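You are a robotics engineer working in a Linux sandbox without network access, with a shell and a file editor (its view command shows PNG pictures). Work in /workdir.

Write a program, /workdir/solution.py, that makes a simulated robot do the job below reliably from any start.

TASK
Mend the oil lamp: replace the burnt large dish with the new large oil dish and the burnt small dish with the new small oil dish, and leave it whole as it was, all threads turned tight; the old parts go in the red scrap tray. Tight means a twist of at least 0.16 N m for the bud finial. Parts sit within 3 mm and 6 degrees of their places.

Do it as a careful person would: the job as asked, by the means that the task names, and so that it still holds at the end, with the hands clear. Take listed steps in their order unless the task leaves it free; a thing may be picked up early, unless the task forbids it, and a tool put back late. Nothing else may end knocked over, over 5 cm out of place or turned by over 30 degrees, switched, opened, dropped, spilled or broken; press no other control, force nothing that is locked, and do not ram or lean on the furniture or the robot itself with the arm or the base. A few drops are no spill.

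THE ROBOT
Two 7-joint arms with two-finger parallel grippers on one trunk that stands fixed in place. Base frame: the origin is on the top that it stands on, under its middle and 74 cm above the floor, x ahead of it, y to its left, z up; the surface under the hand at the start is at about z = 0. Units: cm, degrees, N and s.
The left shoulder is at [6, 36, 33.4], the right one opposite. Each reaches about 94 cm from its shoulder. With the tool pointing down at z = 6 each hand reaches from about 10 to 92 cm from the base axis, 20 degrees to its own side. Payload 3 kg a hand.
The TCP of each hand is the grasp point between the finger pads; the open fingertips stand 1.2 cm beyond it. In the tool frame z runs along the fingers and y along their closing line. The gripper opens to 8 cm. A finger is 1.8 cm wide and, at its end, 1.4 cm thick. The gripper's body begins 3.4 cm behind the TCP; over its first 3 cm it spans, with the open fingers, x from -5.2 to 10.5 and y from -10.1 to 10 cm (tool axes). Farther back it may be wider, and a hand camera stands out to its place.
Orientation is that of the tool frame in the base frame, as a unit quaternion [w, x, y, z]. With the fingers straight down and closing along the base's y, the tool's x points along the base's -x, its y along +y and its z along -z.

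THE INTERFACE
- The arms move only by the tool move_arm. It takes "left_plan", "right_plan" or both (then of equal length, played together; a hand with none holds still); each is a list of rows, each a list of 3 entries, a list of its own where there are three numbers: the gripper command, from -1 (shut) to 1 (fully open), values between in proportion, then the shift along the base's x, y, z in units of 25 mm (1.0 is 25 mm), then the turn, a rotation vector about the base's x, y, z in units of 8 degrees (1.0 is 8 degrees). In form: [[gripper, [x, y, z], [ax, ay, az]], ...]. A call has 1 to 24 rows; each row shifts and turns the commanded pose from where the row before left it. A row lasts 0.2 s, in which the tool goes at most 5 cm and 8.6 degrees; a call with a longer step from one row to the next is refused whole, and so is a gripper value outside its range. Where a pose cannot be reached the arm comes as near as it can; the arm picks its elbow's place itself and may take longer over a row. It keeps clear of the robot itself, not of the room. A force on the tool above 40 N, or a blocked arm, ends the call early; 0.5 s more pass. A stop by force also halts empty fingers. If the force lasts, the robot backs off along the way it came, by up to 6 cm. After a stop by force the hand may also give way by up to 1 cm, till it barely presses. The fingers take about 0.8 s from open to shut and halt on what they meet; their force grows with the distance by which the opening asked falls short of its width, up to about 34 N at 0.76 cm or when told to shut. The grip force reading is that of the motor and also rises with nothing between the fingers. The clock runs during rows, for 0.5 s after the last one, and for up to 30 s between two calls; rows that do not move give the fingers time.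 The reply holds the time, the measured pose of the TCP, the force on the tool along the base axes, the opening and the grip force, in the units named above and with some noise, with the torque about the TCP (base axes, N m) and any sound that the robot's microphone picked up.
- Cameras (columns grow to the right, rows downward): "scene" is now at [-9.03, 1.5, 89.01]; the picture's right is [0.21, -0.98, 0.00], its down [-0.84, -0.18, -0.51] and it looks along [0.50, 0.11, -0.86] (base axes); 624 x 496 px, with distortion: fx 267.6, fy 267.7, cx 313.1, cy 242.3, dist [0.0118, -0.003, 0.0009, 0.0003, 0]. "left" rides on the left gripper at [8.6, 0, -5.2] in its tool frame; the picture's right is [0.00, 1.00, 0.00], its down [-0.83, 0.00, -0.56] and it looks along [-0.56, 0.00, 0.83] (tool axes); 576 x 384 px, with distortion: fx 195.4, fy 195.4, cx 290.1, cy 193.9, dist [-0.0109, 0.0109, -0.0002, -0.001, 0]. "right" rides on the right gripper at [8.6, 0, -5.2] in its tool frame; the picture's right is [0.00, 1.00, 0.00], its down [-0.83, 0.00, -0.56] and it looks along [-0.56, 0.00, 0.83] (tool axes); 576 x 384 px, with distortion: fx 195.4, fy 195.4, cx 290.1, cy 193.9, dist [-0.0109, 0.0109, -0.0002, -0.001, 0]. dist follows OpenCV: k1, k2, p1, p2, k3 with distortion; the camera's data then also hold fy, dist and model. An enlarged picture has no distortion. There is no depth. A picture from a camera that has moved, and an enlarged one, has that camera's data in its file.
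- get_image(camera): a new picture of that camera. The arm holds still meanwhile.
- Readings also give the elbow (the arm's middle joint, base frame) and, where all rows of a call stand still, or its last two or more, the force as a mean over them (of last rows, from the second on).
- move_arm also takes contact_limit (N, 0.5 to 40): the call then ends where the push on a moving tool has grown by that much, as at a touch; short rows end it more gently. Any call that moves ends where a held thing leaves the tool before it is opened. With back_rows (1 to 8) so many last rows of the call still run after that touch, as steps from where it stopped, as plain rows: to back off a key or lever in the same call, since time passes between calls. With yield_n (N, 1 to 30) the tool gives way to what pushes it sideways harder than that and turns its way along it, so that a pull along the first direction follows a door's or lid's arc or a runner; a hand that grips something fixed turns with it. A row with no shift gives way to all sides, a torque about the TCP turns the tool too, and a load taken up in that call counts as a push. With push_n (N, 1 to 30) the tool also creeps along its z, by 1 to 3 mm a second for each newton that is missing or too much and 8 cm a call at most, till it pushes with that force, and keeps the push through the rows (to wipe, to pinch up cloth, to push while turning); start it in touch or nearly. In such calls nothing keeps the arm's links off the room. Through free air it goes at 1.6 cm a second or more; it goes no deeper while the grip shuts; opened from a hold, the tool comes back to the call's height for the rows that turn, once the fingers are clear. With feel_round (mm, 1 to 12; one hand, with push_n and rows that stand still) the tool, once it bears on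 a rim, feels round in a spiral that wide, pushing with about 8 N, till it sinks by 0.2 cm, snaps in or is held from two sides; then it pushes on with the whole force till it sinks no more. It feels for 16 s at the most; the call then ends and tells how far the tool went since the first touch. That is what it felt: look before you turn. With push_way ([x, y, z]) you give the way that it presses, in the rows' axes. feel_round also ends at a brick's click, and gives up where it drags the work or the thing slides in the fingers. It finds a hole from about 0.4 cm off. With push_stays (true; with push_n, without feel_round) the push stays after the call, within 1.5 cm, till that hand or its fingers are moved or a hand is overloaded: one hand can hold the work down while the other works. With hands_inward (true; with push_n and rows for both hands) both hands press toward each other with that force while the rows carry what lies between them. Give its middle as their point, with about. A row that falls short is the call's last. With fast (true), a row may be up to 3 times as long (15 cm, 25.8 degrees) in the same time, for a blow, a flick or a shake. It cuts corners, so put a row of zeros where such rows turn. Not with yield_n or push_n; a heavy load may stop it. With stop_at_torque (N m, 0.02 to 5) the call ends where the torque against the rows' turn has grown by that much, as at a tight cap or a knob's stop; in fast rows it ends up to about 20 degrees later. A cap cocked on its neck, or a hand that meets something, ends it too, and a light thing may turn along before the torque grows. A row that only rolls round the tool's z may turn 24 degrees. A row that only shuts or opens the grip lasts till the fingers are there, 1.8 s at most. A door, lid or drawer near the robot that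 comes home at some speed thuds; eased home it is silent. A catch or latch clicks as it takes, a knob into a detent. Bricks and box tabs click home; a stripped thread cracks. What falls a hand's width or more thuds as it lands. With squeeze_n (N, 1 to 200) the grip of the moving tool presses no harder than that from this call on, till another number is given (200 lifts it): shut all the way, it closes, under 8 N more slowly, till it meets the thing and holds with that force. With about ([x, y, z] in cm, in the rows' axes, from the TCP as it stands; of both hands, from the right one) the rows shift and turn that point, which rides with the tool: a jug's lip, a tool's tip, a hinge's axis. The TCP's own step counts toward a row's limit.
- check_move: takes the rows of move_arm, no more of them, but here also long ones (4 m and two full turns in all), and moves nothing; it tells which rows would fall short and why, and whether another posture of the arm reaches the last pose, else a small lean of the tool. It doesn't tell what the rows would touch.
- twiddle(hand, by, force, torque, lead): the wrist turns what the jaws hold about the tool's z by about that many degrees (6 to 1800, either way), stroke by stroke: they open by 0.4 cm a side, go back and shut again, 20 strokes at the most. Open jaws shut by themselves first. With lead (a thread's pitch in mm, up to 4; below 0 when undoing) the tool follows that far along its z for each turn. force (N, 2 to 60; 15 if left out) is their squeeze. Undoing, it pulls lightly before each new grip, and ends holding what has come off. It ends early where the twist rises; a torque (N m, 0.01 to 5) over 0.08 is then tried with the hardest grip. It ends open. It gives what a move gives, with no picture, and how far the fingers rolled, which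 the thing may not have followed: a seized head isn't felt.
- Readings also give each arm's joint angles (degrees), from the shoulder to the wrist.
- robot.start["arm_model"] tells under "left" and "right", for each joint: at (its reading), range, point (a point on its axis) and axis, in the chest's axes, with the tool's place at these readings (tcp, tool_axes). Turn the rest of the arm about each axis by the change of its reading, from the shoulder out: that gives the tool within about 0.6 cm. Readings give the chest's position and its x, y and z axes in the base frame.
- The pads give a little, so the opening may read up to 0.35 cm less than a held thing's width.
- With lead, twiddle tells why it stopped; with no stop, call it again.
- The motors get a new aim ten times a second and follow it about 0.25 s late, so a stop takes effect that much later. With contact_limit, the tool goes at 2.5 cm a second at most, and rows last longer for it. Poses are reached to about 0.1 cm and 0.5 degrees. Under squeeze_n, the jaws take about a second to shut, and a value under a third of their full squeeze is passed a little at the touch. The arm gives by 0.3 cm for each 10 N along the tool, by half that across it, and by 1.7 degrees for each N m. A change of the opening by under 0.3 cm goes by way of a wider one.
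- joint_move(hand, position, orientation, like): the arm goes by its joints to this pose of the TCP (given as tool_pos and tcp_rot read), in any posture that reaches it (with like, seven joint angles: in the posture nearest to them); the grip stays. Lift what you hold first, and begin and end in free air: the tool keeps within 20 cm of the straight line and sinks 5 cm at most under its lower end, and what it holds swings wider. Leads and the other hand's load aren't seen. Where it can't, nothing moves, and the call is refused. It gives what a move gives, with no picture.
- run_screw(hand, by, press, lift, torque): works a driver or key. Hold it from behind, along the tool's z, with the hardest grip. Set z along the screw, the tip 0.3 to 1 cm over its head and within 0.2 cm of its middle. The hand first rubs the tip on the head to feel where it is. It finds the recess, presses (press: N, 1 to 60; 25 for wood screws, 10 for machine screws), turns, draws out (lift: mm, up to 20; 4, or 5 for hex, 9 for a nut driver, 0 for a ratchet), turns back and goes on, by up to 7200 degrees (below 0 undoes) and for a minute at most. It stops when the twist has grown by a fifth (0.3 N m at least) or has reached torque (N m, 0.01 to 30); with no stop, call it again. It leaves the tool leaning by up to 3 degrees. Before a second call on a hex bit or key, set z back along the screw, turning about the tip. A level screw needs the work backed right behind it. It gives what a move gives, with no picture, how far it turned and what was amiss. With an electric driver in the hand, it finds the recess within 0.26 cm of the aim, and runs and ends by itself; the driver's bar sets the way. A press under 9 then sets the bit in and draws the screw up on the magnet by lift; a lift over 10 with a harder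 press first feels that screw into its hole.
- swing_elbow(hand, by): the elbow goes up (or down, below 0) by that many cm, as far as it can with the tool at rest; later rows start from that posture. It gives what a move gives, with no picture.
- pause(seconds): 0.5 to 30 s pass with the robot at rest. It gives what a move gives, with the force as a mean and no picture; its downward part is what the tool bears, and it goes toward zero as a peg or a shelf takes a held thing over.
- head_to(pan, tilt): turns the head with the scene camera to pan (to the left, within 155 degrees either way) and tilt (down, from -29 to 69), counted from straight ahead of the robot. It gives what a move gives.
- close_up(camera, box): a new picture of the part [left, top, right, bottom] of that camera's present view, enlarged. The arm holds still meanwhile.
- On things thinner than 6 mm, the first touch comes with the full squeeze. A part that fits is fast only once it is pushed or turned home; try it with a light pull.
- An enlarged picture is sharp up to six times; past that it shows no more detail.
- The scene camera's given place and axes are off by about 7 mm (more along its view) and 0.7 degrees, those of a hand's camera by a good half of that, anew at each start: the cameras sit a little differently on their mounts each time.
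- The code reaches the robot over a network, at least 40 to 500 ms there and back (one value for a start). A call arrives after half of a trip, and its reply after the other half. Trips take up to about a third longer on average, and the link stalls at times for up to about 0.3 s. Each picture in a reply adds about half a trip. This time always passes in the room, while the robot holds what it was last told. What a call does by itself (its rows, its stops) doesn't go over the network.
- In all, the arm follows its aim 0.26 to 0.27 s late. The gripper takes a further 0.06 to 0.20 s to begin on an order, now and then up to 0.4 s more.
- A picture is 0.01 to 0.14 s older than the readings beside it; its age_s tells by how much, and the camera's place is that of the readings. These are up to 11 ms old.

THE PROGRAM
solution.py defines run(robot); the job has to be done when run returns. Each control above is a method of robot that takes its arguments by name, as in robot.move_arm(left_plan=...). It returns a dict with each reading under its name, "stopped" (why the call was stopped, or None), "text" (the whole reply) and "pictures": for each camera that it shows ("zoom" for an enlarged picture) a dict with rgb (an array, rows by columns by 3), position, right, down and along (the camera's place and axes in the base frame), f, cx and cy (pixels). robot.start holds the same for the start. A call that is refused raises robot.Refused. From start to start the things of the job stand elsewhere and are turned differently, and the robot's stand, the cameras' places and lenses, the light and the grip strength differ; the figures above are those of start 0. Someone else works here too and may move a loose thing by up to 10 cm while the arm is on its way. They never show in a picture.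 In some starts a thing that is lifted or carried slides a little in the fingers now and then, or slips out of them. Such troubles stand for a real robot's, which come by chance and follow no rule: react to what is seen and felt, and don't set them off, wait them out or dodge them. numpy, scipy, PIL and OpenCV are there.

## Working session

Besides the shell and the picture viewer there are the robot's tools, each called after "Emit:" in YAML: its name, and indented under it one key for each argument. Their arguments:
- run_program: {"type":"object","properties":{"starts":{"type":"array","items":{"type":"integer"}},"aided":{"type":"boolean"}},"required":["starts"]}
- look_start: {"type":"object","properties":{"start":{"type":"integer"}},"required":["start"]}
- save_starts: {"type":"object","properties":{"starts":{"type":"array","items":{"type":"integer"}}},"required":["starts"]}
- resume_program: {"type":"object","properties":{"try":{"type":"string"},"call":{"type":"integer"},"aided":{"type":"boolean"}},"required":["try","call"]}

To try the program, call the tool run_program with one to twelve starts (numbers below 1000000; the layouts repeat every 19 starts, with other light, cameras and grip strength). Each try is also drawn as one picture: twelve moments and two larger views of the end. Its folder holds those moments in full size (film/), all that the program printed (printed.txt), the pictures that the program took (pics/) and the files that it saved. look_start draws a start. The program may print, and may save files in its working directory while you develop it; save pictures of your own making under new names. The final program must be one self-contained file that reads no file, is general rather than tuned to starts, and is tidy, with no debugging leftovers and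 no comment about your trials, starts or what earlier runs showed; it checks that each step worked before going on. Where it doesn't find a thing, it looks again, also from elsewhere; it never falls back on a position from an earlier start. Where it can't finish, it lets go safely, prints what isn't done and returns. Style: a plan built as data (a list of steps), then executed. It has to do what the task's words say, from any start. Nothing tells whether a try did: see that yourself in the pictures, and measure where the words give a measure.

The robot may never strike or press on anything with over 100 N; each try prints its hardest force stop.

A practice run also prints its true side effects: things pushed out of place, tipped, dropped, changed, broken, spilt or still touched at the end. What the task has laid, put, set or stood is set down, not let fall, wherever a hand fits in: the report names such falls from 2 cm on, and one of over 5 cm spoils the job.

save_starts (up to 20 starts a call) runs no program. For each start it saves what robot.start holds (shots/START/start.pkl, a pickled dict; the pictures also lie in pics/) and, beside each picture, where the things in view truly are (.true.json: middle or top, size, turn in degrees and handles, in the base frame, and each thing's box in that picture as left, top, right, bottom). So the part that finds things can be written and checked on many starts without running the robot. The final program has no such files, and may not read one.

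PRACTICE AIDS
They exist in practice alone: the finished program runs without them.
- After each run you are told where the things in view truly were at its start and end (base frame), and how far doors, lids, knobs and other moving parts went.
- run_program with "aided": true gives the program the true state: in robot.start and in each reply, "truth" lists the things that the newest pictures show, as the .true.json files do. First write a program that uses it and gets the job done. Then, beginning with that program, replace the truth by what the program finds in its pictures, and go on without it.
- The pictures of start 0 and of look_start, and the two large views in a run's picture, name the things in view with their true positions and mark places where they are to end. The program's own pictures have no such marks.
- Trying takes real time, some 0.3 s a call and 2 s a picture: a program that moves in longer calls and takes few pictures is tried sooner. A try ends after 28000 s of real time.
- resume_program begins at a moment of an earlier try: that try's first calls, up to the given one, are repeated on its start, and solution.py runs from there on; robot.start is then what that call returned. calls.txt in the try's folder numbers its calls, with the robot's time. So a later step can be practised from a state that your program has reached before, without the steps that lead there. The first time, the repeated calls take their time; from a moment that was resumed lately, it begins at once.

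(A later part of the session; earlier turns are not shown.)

View /workdir/runs/059_start4011/film.png

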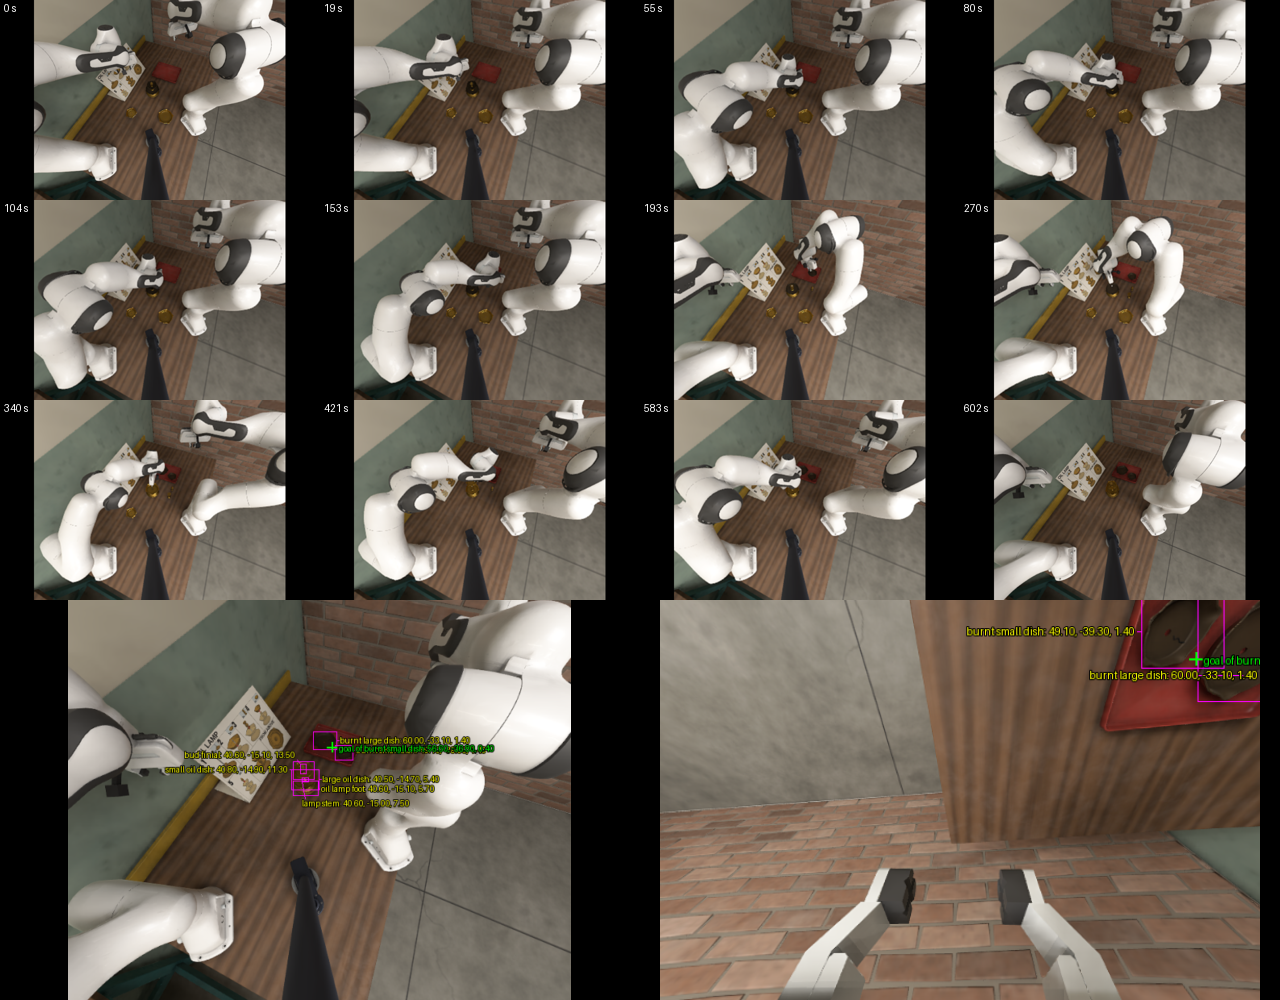

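Emit:
run_program:
  starts: [4012,4013,4014,4015,4016,4017,4018,4019,4020,4021,4022,4023]

```text
start 4012: the program ran to its end; ended at 555 s after 354 calls; force stops 0; side effects: none; picture: runs/060_start4012/film.png
truly, at the start (base frame, cm): oil lamp foot middle [39.5, -23.8, 5.7], turned -65.0 degrees; large oil dish middle [20.5, -11.4, 1.0], turned 178.0 degrees; lamp stem middle [39.5, -23.8, 7.5], turned -65.0 degrees; small oil dish middle [49.4, 8.7, 1.0], turned -157.0 degrees; bud finial middle [39.5, -23.8, 13.5], turned -65.0 degrees; burnt large dish middle [39.2, -23.9, 5.4], turned -65.0 degrees; burnt small dish middle [39.3, -23.9, 11.3], turned -65.0 degrees; scrap top [39.0, -51.0, 0.4], turned -90.0 degrees; red scrap tray middle [39.0, -51.0, 1.1], turned -90.0 degrees; leaflet middle [70.9, -27.1, 13.3], turned -91.0 degrees
truly, at the end (base frame, cm): oil lamp foot middle [39.5, -23.7, 5.7], turned -65.0 degrees; large oil dish middle [39.6, -23.5, 5.4], turned 150.0 degrees; lamp stem middle [39.4, -23.6, 7.5], turned -63.0 degrees; small oil dish middle [39.6, -23.4, 11.3], turned 151.0 degrees; bud finial middle [39.5, -23.7, 13.5], turned 110.0 degrees; burnt large dish middle [44.2, -53.0, 1.4], turned -53.0 degrees; burnt small dish middle [32.0, -47.7, 1.4], turned -54.0 degrees; scrap top [39.0, -51.0, 0.4], turned -90.0 degrees; red scrap tray middle [39.0, -51.0, 1.1], turned -90.0 degrees
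The lamp is mended.

start 4013: the program ran to its end; ended at 756 s after 405 calls; force stops 0; side effects: none; picture: runs/060_start4013/film.png
truly, at the start (base frame, cm): oil lamp foot middle [32.6, -17.4, 5.7], turned -85.0 degrees; large oil dish middle [17.0, 0.7, 1.0], turned -45.0 degrees; lamp stem middle [32.6, -17.4, 7.5], turned -85.0 degrees; small oil dish middle [9.1, 19.4, 1.0], turned -156.0 degrees; bud finial middle [32.6, -17.4, 13.5], turned -85.0 degrees; burnt large dish middle [32.3, -17.4, 5.4], turned -85.0 degrees; burnt small dish middle [32.4, -17.4, 11.3], turned -85.0 degrees; scrap top [56.6, -36.8, 0.4], turned -45.0 degrees; leaflet middle [64.5, 0.2, 13.3], turned -44.0 degrees; red scrap tray middle [56.6, -36.8, 1.1], turned -45.0 degrees
truly, at the end (base frame, cm): oil lamp foot middle [32.6, -17.4, 5.7], turned -85.0 degrees; large oil dish middle [32.5, -17.7, 5.4], turned -13.0 degrees; lamp stem middle [32.7, -17.4, 7.5], turned -93.0 degrees; small oil dish middle [32.5, -17.2, 11.3], turned -157.0 degrees; bud finial middle [32.6, -17.4, 13.5], turned -24.0 degrees; burnt large dish middle [60.2, -32.6, 1.4], turned 144.0 degrees; burnt small dish middle [48.6, -38.5, 1.4], turned -84.0 degrees; scrap top [56.6, -36.8, 0.4], turned -45.0 degrees
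Trouble: the burnt large dish slipped out of the right hand
The lamp is mended.

start 4014: the program ran to its end; ended at 612 s after 391 calls; force stops 0; side effects: none; picture: runs/060_start4014/film.png
truly, at the start (base frame, cm): oil lamp foot middle [20.6, -15.4, 5.7], turned -61.0 degrees; large oil dish middle [30.4, -33.1, 1.0], turned -91.0 degrees; small oil dish middle [13.7, 2.4, 1.0], turned 108.0 degrees; bud finial middle [20.6, -15.4, 13.5], turned -61.0 degrees; burnt large dish middle [20.3, -15.5, 5.4], turned -61.0 degrees; burnt small dish middle [20.4, -15.5, 11.3], turned -61.0 degrees; scrap top [24.0, -56.0, 0.4], turned -90.0 degrees; leaflet middle [52.4, -30.4, 13.3], turned -88.0 degrees; red scrap tray middle [24.0, -56.0, 1.1], turned -90.0 degrees
truly, at the end (base frame, cm): oil lamp foot middle [20.6, -15.4, 5.7], turned -61.0 degrees; large oil dish middle [20.3, -15.1, 5.4], turned -132.0 degrees; small oil dish middle [20.8, -15.4, 11.3], turned 83.0 degrees; bud finial middle [20.6, -15.4, 13.5], turned -2.0 degrees; burnt large dish middle [18.8, -55.9, 1.4], turned -144.0 degrees; burnt small dish middle [31.0, -55.9, 1.4], turned 171.0 degrees; scrap top [24.0, -56.0, 0.4], turned -90.0 degrees; red scrap tray middle [24.0, -56.0, 1.1], turned -90.0 degrees; leaflet middle [52.4, -30.4, 13.3], turned -88.0 degrees
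The lamp is mended.

start 4015: the program ran to its end; ended at 540 s after 338 calls; force stops 0; side effects: none; picture: runs/060_start4015/film.png
truly, at the start (base frame, cm): oil lamp foot middle [32.3, -22.9, 5.7], turned -100.0 degrees; large oil dish middle [15.1, -9.7, 1.0], turned -59.0 degrees; lamp stem middle [32.3, -22.9, 7.5], turned -100.0 degrees; small oil dish middle [27.8, 8.5, 1.0], turned -84.0 degrees; bud finial middle [32.3, -22.9, 13.5], turned -100.0 degrees; burnt large dish middle [32.0, -22.8, 5.4], turned -100.0 degrees; burnt small dish middle [32.1, -22.8, 11.3], turned -100.0 degrees; scrap top [56.6, -36.8, 0.4], turned -45.0 degrees; leaflet middle [62.3, -0.5, 13.3], turned -47.0 degrees; red scrap tray middle [56.6, -36.8, 1.1], turned -45.0 degrees
truly, at the end (base frame, cm): oil lamp foot middle [32.3, -22.8, 5.7], turned -100.0 degrees; large oil dish middle [32.2, -23.1, 5.4], turned -28.0 degrees; lamp stem middle [32.3, -22.8, 7.5], turned -67.0 degrees; small oil dish middle [32.2, -22.9, 11.3], turned -28.0 degrees; bud finial middle [32.3, -22.8, 13.5], turned -41.0 degrees; burnt large dish middle [58.6, -31.6, 1.4], turned -126.0 degrees; burnt small dish middle [54.4, -44.3, 1.4], turned -96.0 degrees; scrap top [56.6, -36.8, 0.4], turned -45.0 degrees
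The lamp is mended.

start 4016: the program ran to its end; ended at 779 s after 494 calls; force stops 0; side effects: none; picture: runs/060_start4016/film.png
truly, at the start (base frame, cm): oil lamp foot middle [32.6, -19.5, 5.7], turned -155.0 degrees; large oil dish middle [38.2, 25.2, 1.0], turned -81.0 degrees; lamp stem middle [32.6, -19.5, 7.5], turned -155.0 degrees; small oil dish middle [20.4, 17.1, 1.0], turned 127.0 degrees; bud finial middle [32.6, -19.5, 13.5], turned -155.0 degrees; burnt large dish middle [32.5, -19.2, 5.4], turned -155.0 degrees; burnt small dish middle [32.5, -19.3, 11.3], turned -155.0 degrees; scrap top [34.0, -46.0, 0.4], turned -90.0 degrees; leaflet middle [56.4, -8.6, 13.3], turned -99.0 degrees; red scrap tray middle [34.0, -46.0, 1.1], turned -90.0 degrees
truly, at the end (base frame, cm): oil lamp foot middle [32.5, -19.5, 5.7], turned -155.0 degrees; large oil dish middle [32.5, -19.9, 5.4], turned -12.0 degrees; lamp stem middle [32.5, -19.5, 7.5], turned -163.0 degrees; small oil dish middle [32.7, -19.5, 11.3], turned 133.0 degrees; bud finial middle [32.5, -19.5, 13.5], turned -118.0 degrees; burnt large dish middle [39.3, -44.2, 1.4], turned 54.0 degrees; burnt small dish middle [27.4, -50.0, 1.4], turned 129.0 degrees; scrap top [34.0, -46.0, 0.4], turned -90.0 degrees
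Trouble: the stem slipped out of the left hand
Trouble: the new small dish slipped out of the right hand
The lamp is mended.

start 4017: the program ran to its end; ended at 543 s after 355 calls; force stops 0; side effects: none; picture: runs/060_start4017/film.png
truly, at the start (base frame, cm): oil lamp foot middle [28.8, -21.3, 5.7], turned -60.0 degrees; large oil dish middle [13.0, -12.5, 1.0], turned 142.0 degrees; lamp stem middle [28.8, -21.3, 7.5], turned -60.0 degrees; small oil dish middle [27.5, 6.5, 1.0], turned 141.0 degrees; bud finial middle [28.8, -21.3, 13.5], turned -60.0 degrees; burnt large dish middle [28.5, -21.4, 5.4], turned -60.0 degrees; burnt small dish middle [28.6, -21.4, 11.3], turned -60.0 degrees; scrap top [56.6, -36.8, 0.4], turned -45.0 degrees; leaflet middle [59.3, -2.4, 13.3], turned -48.0 degrees; red scrap tray middle [56.6, -36.8, 1.1], turned -45.0 degrees
truly, at the end (base frame, cm): oil lamp foot middle [28.9, -21.2, 5.7], turned -59.0 degrees; large oil dish middle [29.1, -20.8, 5.4], turned 157.0 degrees; lamp stem middle [28.8, -21.2, 7.5], turned -48.0 degrees; small oil dish middle [29.2, -21.2, 11.3], turned 85.0 degrees; bud finial middle [28.9, -21.2, 13.5], turned 89.0 degrees; burnt large dish middle [58.7, -31.3, 1.4], turned -143.0 degrees; burnt small dish middle [51.9, -41.7, 1.4], turned -55.0 degrees; scrap top [56.6, -36.8, 0.4], turned -45.0 degrees; red scrap tray middle [56.6, -36.8, 1.1], turned -45.0 degrees
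The lamp is mended.

start 4018: the program ran to its end; ended at 664 s after 395 calls; force stops 0; side effects: none; picture: runs/060_start4018/film.png
truly, at the start (base frame, cm): oil lamp foot middle [35.2, -21.1, 5.7], turned -84.0 degrees; large oil dish middle [51.3, 13.2, 1.0], turned 160.0 degrees; lamp stem middle [35.2, -21.1, 7.5], turned -84.0 degrees; small oil dish middle [42.0, 28.9, 1.0], turned -147.0 degrees; bud finial middle [35.2, -21.1, 13.5], turned -84.0 degrees; burnt large dish middle [34.9, -21.1, 5.4], turned -84.0 degrees; burnt small dish middle [35.0, -21.1, 11.3], turned -84.0 degrees; scrap top [34.0, -46.0, 0.4], turned -90.0 degrees; leaflet middle [61.4, -26.2, 13.3], turned -85.0 degrees; red scrap tray middle [34.0, -46.0, 1.1], turned -90.0 degrees
truly, at the end (base frame, cm): oil lamp foot middle [35.2, -21.1, 5.7], turned -84.0 degrees; large oil dish middle [35.1, -20.9, 5.4], turned -156.0 degrees; lamp stem middle [35.2, -21.2, 7.5], turned -88.0 degrees; small oil dish middle [35.1, -21.0, 11.3], turned -156.0 degrees; bud finial middle [35.2, -21.1, 13.5], turned 15.0 degrees; burnt large dish middle [38.8, -46.0, 1.4], turned -99.0 degrees; burnt small dish middle [27.0, -50.1, 1.4], turned -100.0 degrees; scrap top [34.0, -46.0, 0.4], turned -90.0 degrees
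The lamp is mended.

start 4019: the program ran to its end; ended at 593 s after 367 calls; force stops 0; side effects: none; picture: runs/060_start4019/film.png
truly, at the start (base frame, cm): oil lamp foot middle [19.3, -10.0, 5.7], turned -85.0 degrees; large oil dish middle [18.4, 11.6, 1.0], turned -69.0 degrees; small oil dish middle [29.6, 35.1, 1.0], turned -119.0 degrees; bud finial middle [19.3, -10.0, 13.5], turned -85.0 degrees; burnt large dish middle [19.0, -10.0, 5.4], turned -85.0 degrees; burnt small dish middle [19.0, -10.0, 11.3], turned -85.0 degrees; scrap top [34.0, -36.0, 0.4], turned -90.0 degrees; leaflet middle [61.6, 0.6, 13.3], turned -73.0 degrees; red scrap tray middle [34.0, -36.0, 1.1], turned -90.0 degrees
truly, at the end (base frame, cm): oil lamp foot middle [19.3, -10.0, 5.7], turned -85.0 degrees; large oil dish middle [19.2, -10.3, 5.4], turned -13.0 degrees; small oil dish middle [19.2, -10.2, 11.3], turned -13.0 degrees; bud finial middle [19.3, -10.0, 13.5], turned -60.0 degrees; burnt large dish middle [38.7, -36.2, 1.4], turned -39.0 degrees; burnt small dish middle [27.0, -39.9, 1.4], turned -40.0 degrees; scrap top [34.0, -36.0, 0.4], turned -90.0 degrees; red scrap tray middle [34.0, -36.0, 1.1], turned -90.0 degrees
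The lamp is mended.

start 4020: the program ran to its end; ended at 553 s after 350 calls; force stops 0; side effects: none; picture: runs/060_start4020/film.png
truly, at the start (base frame, cm): oil lamp foot middle [46.7, -17.5, 5.7], turned -119.0 degrees; large oil dish middle [51.2, 8.9, 1.0], turned 109.0 degrees; lamp stem middle [46.7, -17.5, 7.5], turned -119.0 degrees; small oil dish middle [36.2, 30.0, 1.0], turned -91.0 degrees; bud finial middle [46.7, -17.5, 13.5], turned -119.0 degrees; burnt large dish middle [46.4, -17.4, 5.4], turned -119.0 degrees; burnt small dish middle [46.5, -17.4, 11.3], turned -119.0 degrees; scrap top [39.0, -51.0, 0.4], turned -90.0 degrees; leaflet middle [69.6, -29.7, 13.3], turned -96.0 degrees; red scrap tray middle [39.0, -51.0, 1.1], turned -90.0 degrees
truly, at the end (base frame, cm): oil lamp foot middle [46.6, -17.7, 5.7], turned -117.0 degrees; large oil dish middle [46.8, -18.0, 5.4], turned 27.0 degrees; lamp stem middle [46.6, -17.8, 7.5], turned -120.0 degrees; small oil dish middle [46.5, -18.0, 11.3], turned -46.0 degrees; bud finial middle [46.6, -17.7, 13.5], turned -2.0 degrees; burnt large dish middle [44.6, -52.7, 1.4], turned -141.0 degrees; burnt small dish middle [31.8, -46.8, 1.4], turned -111.0 degrees; scrap top [39.0, -51.0, 0.4], turned -90.0 degrees; red scrap tray middle [39.0, -51.0, 1.1], turned -90.0 degrees
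The lamp is mended.

start 4021: the program ran to its end; ended at 609 s after 311 calls; force stops 0; side effects: none; picture: runs/060_start4021/film.png
truly, at the start (base frame, cm): oil lamp foot middle [50.9, 13.3, 5.7], turned -100.0 degrees; large oil dish middle [19.9, 10.4, 1.0], turned 17.0 degrees; lamp stem middle [50.9, 13.3, 7.5], turned -100.0 degrees; small oil dish middle [34.8, 42.4, 1.0], turned -32.0 degrees; bud finial middle [50.9, 13.3, 13.5], turned -100.0 degrees; burnt large dish middle [50.6, 13.4, 5.4], turned -100.0 degrees; burnt small dish middle [50.7, 13.3, 11.3], turned -100.0 degrees; scrap top [39.0, -21.0, 0.4], turned -90.0 degrees; leaflet middle [69.7, 9.4, 13.3], turned -91.0 degrees; red scrap tray middle [39.0, -21.0, 1.1], turned -90.0 degrees
truly, at the end (base frame, cm): oil lamp foot middle [50.9, 13.3, 5.7], turned -100.0 degrees; large oil dish middle [50.8, 13.0, 5.4], turned -28.0 degrees; lamp stem middle [50.9, 13.3, 7.5], turned -108.0 degrees; small oil dish middle [50.8, 13.6, 11.3], turned -173.0 degrees; bud finial middle [50.9, 13.3, 13.5], turned 134.0 degrees; burnt large dish middle [43.5, -21.0, 1.4], turned -111.0 degrees; burnt small dish middle [31.6, -24.8, 1.4], turned -126.0 degrees; scrap top [39.0, -21.0, 0.4], turned -90.0 degrees
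The lamp is mended.

start 4022: the program ran to its end; ended at 572 s after 364 calls; force stops 0; side effects: none; picture: runs/060_start4022/film.png
truly, at the start (base frame, cm): oil lamp foot middle [39.7, -9.9, 5.7], turned -14.0 degrees; large oil dish middle [20.0, -15.8, 1.0], turned -46.0 degrees; lamp stem middle [39.7, -9.9, 7.5], turned -14.0 degrees; small oil dish middle [16.7, 12.2, 1.0], turned -98.0 degrees; bud finial middle [39.7, -9.9, 13.5], turned -14.0 degrees; burnt large dish middle [39.6, -10.2, 5.4], turned -14.0 degrees; burnt small dish middle [39.7, -10.1, 11.3], turned -14.0 degrees; scrap top [56.6, -36.8, 0.4], turned -45.0 degrees; leaflet middle [55.9, 4.9, 13.3], turned -46.0 degrees; red scrap tray middle [56.6, -36.8, 1.1], turned -45.0 degrees
truly, at the end (base frame, cm): oil lamp foot middle [39.7, -9.8, 5.7], turned -14.0 degrees; large oil dish middle [39.6, -9.5, 5.4], turned -158.0 degrees; lamp stem middle [39.7, -9.8, 7.5], turned -67.0 degrees; small oil dish middle [39.4, -9.8, 11.3], turned -86.0 degrees; bud finial middle [39.7, -9.8, 13.5], turned 162.0 degrees; burnt large dish middle [59.7, -33.3, 1.4], turned -71.0 degrees; burnt small dish middle [48.9, -39.0, 1.4], turned 6.0 degrees; scrap top [56.6, -36.8, 0.4], turned -45.0 degrees; leaflet middle [55.9, 4.9, 13.3], turned -46.0 degrees
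The lamp is mended.

start 4023: the program ran to its end; ended at 599 s after 393 calls; force stops 0; side effects: none; picture: runs/060_start4023/film.png
truly, at the start (base frame, cm): oil lamp foot middle [39.9, -32.4, 5.7], turned -81.0 degrees; large oil dish middle [24.6, -14.8, 1.0], turned 174.0 degrees; lamp stem middle [39.9, -32.4, 7.5], turned -81.0 degrees; small oil dish middle [17.2, 6.6, 1.0], turned 40.0 degrees; bud finial middle [39.9, -32.4, 13.5], turned -81.0 degrees; burnt large dish middle [39.6, -32.4, 5.4], turned -81.0 degrees; burnt small dish middle [39.7, -32.4, 11.3], turned -81.0 degrees; scrap top [34.0, -56.0, 0.4], turned -90.0 degrees; red scrap tray middle [34.0, -56.0, 1.1], turned -90.0 degrees; leaflet middle [58.6, -31.5, 13.3], turned -89.0 degrees
truly, at the end (base frame, cm): oil lamp foot middle [39.9, -32.4, 5.7], turned -81.0 degrees; large oil dish middle [39.7, -32.2, 5.4], turned -153.0 degrees; lamp stem middle [39.9, -32.4, 7.5], turned -87.0 degrees; small oil dish middle [40.1, -32.3, 11.3], turned 135.0 degrees; bud finial middle [39.9, -32.4, 13.5], turned -16.0 degrees; burnt large dish middle [39.3, -58.0, 1.4], turned 141.0 degrees; burnt small dish middle [27.0, -53.1, 1.4], turned -54.0 degrees; scrap top [34.0, -56.0, 0.4], turned -90.0 degrees; red scrap tray middle [34.0, -56.0, 1.1], turned -90.0 degrees
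The lamp is mended.
```

```bash
cd /workdir && tail -8 runs/060_start4016/calls.txt | cut -c1-260; echo; grep -n "TIGHT\|def tighten\|def screw" solution.py; echo; for d in runs/059_* runs/060_*; do echo "$d: $(tr '\n' '|' < $d/printed.txt | cut -c1-220)"; done
```

```text
487 766.8 s move_arm
488 769.1 s move_arm
489 771.6 s move_arm
490 773.8 s move_arm
491 775.5 s move_arm
492 775.6 s get_image
493 777.2 s move_arm
494 778.7 s move_arm

192:TIGHT = 0.28        # N m, with a margin over what is asked
1756:    def screwing_arm(self):
1838:    def tighten(self):
1847:        reply = arm.read(self.robot.twiddle(hand=arm.name, by=180, force=30, torque=TIGHT, lead=10 * THREAD_PITCH))

runs/059_start4000: The lamp is mended.|
runs/059_start4001: Trouble: the new small dish slipped out of the left hand|The lamp is mended.|
runs/059_start4002: Trouble: the new small dish does not go over the rod|The lamp is mended.|
runs/059_start4003: The lamp is mended.|
runs/059_start4004: The lamp is mended.|
runs/059_start4005: The lamp is mended.|
runs/059_start4006: Trouble: the new large dish does not go over the rod|The lamp is mended.|
runs/059_start4007: The lamp is mended.|
runs/059_start4008: The lamp is mended.|
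runs/059_start4009: The lamp is mended.|
runs/059_start4010: Trouble: the left hand did not get hold of the new large dish|The lamp is mended.|
runs/059_start4011: The lamp is mended.|
runs/060_start4012: The lamp is mended.|
runs/060_start4013: Trouble: the burnt large dish slipped out of the right hand|The lamp is mended.|
runs/060_start4014: The lamp is mended.|
runs/060_start4015: The lamp is mended.|
runs/060_start4016: Trouble: the stem slipped out of the left hand|Trouble: the new small dish slipped out of the right hand|The lamp is mended.|
runs/060_start4017: The lamp is mended.|
runs/060_start4018: The lamp is mended.|
runs/060_start4019: The lamp is mended.|
runs/060_start4020: The lamp is mended.|
runs/060_start4021: The lamp is mended.|
runs/060_start4022: The lamp is mended.|
runs/060_start4023: The lamp is mended.|
```

View /workdir/runs/060_start4016/film.png

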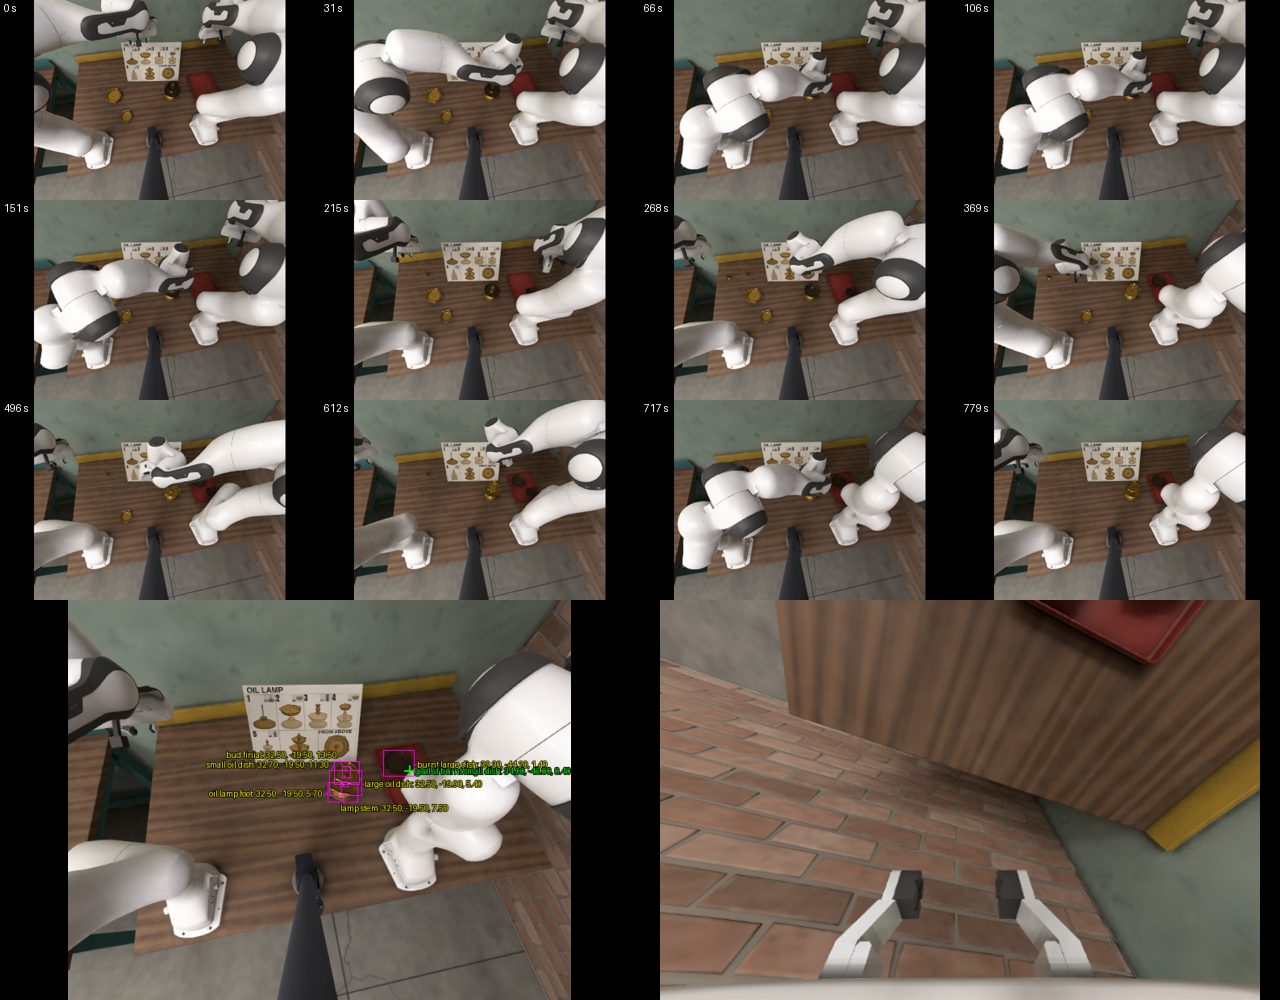

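View /workdir/runs/060_start4013/film.png

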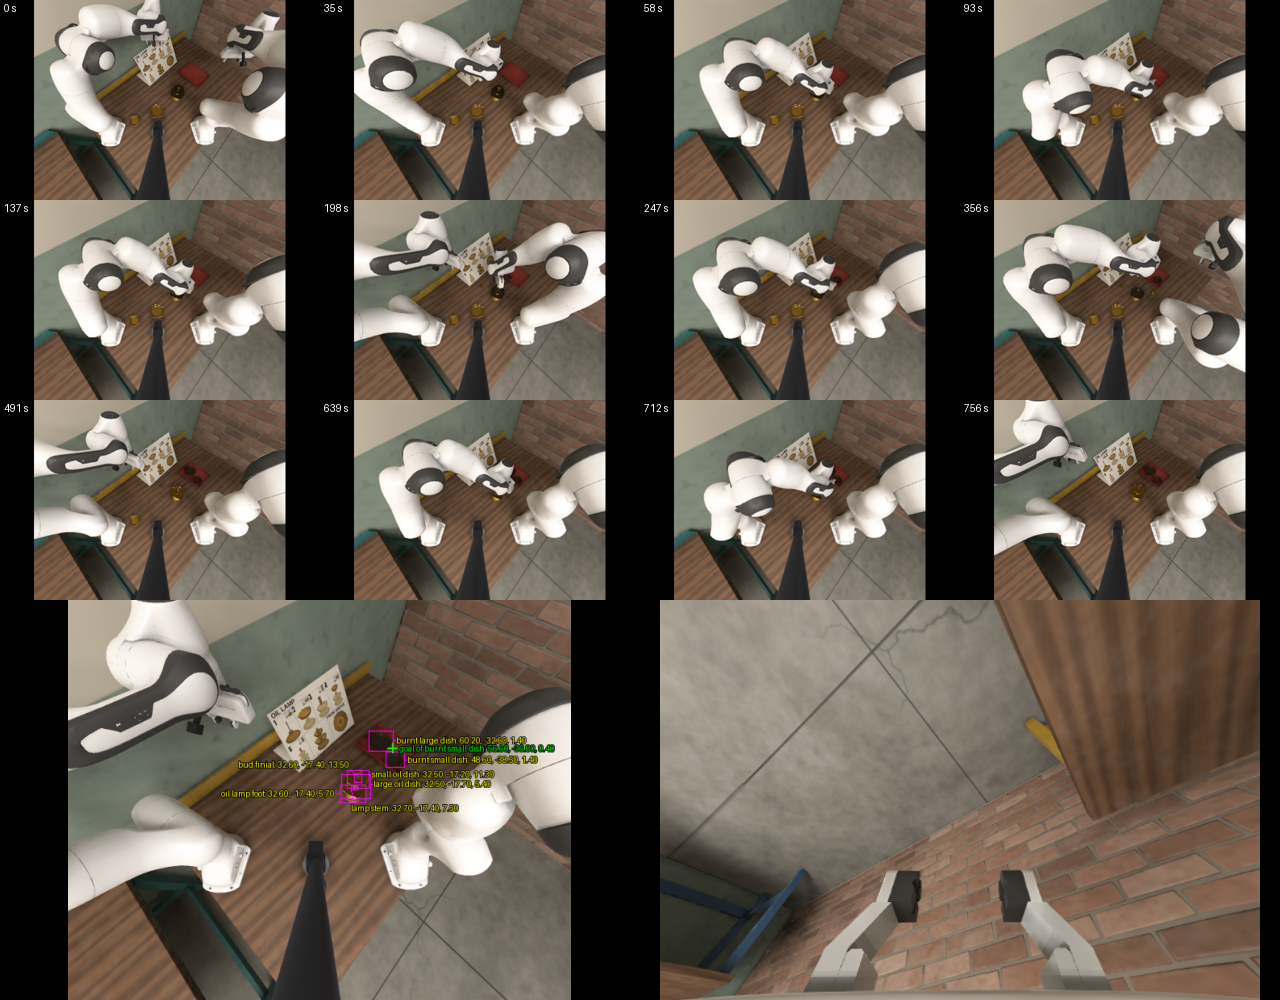

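```bash
cd /workdir && sed -n 1836,1936p solution.py; cmp solution.py runs/060_start4023/solution.py && echo "file is the one that was tried"
```

```text
        raise Trouble("the finial does not come off")

    def tighten(self):
        """Turn the finial down until it seats, then to the torque; check that it is both down and tight."""
        self.move("finial", "lamp")
        arm, least, most, first = self.reach_finial()
        for rise in np.arange(first, -0.3, -THREAD_PITCH * (most - least) / 360):
            self.grip_finial(arm, most, max(rise, 0))
            stopped = self.roll_to(arm, least, True, stop_at_torque=0.12)
            if stopped and rise < 0.25:
                break
        reply = arm.read(self.robot.twiddle(hand=arm.name, by=180, force=30, torque=TIGHT, lead=10 * THREAD_PITCH))
        arm.aim = arm.pose
        arm.set_jaws(FINIAL.opening)
        arm.go(raised(arm.aim, 5.5), 1.5)
        self.finial.pose[2, 3] = self.finial.seat + max(rise, 0)
        rise = self.finial_rise(arm)
        if rise > max(0.3, first - 0.1):
            self.unscrew()
        if rise > 0.2 or "torque asked" not in (reply["stopped"] or ""):
            raise Trouble("the finial is not yet down and tight")

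    # ------------------------------------------------------------ the end, and mishaps

    def inspect(self):
        """See from the head that the old dishes are still in the tray, and leave the hands clear."""
        picture = next(self.overviews())
        for part in self.room.parts:
            if part.colour == "dark":
                self.check_in_tray(picture, part)
                self.move(part.name, "tray")
        self.withdraw()

    def back_off(self):
        """Open empty hands, tip a wrist away from the other arm if that stopped it, and lift low hands."""
        for arm in self.arms:
            arm.aim, hemmed_in = arm.pose, arm.hemmed_in
            if arm.load is None and arm.opening == 0:
                arm.set_jaws(arm.width + 1.0)
            if hemmed_in:
                away = self.room.away_from_other(arm)
                step = 2 * away * (arm.aim[2, 3] > 20)
                arm.go(nudged(arm.aim, step, 6 * np.cross(away, arm.aim[:3, 2])), contact_limit=6)
            if arm.aim[2, 3] < 18:
                near_lamp = length(arm.aim[:2, 3] - self.foot.pose[:2, 3]) < 8
                arm.go(raised(arm.aim, 19 - arm.aim[2, 3] if near_lamp else 5), 0.5, contact_limit=15)

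    def set_aside(self):
        """Set down by touch whatever a hand holds, to be looked at and taken anew."""
        for arm in self.arms:
            if arm.load:
                self.travel_to(arm, raised(arm.setting(self.choose_target(arm, "table")), 6))
                self.lower(arm, 1.0, 3.5)
                self.let_go(arm, "lost")
                self.eyes[arm].calibrated = False

    def perform(self, action, arguments):
        """Try a step until it has worked; after each mishap back off, and after every second one begin afresh."""
        for attempt in range(ATTEMPTS):
            try:
                if attempt:
                    self.back_off()
                if attempt and attempt % 2 == 0:
                    self.set_aside()
                action(self, *arguments)
                return True
            except (Trouble, self.robot.Refused) as trouble:
                print("Trouble:", trouble)
        return False

    def give_up(self):
        self.back_off()
        self.set_aside()
        self.withdraw()


ATTEMPTS = 8
PLAN = [
    ("see how the hand cameras sit", Job.align_cameras, ()),
    ("find the lamp, the new dishes and the tray", Job.survey, ()),
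    ("unscrew the finial", Job.unscrew, ()),
    ("stand the finial aside", Job.move, ("finial", "table")),
    ("put the burnt small dish in the tray", Job.move, ("burnt small dish", "tray")),
    ("stand the stem aside", Job.move, ("stem", "table")),
    ("put the burnt large dish in the tray", Job.move, ("burnt large dish", "tray")),
    ("fit the new large dish", Job.move, ("new large dish", "lamp")),
    ("fit the stem", Job.move, ("stem", "lamp")),
    ("fit the new small dish", Job.move, ("new small dish", "lamp")),
    ("screw the finial on tight", Job.tighten, ()),
    ("check the tray and draw the hands back", Job.inspect, ()),
]


def run(robot):
    job = Job(robot)
    for number, (_, action, arguments) in enumerate(PLAN):
        if not job.perform(action, arguments):
            job.perform(Job.give_up, ())
            print("Not done:", "; ".join(step[0] for step in PLAN[number:]))
            return
    print("The lamp is mended.")
file is the one that was tried
```

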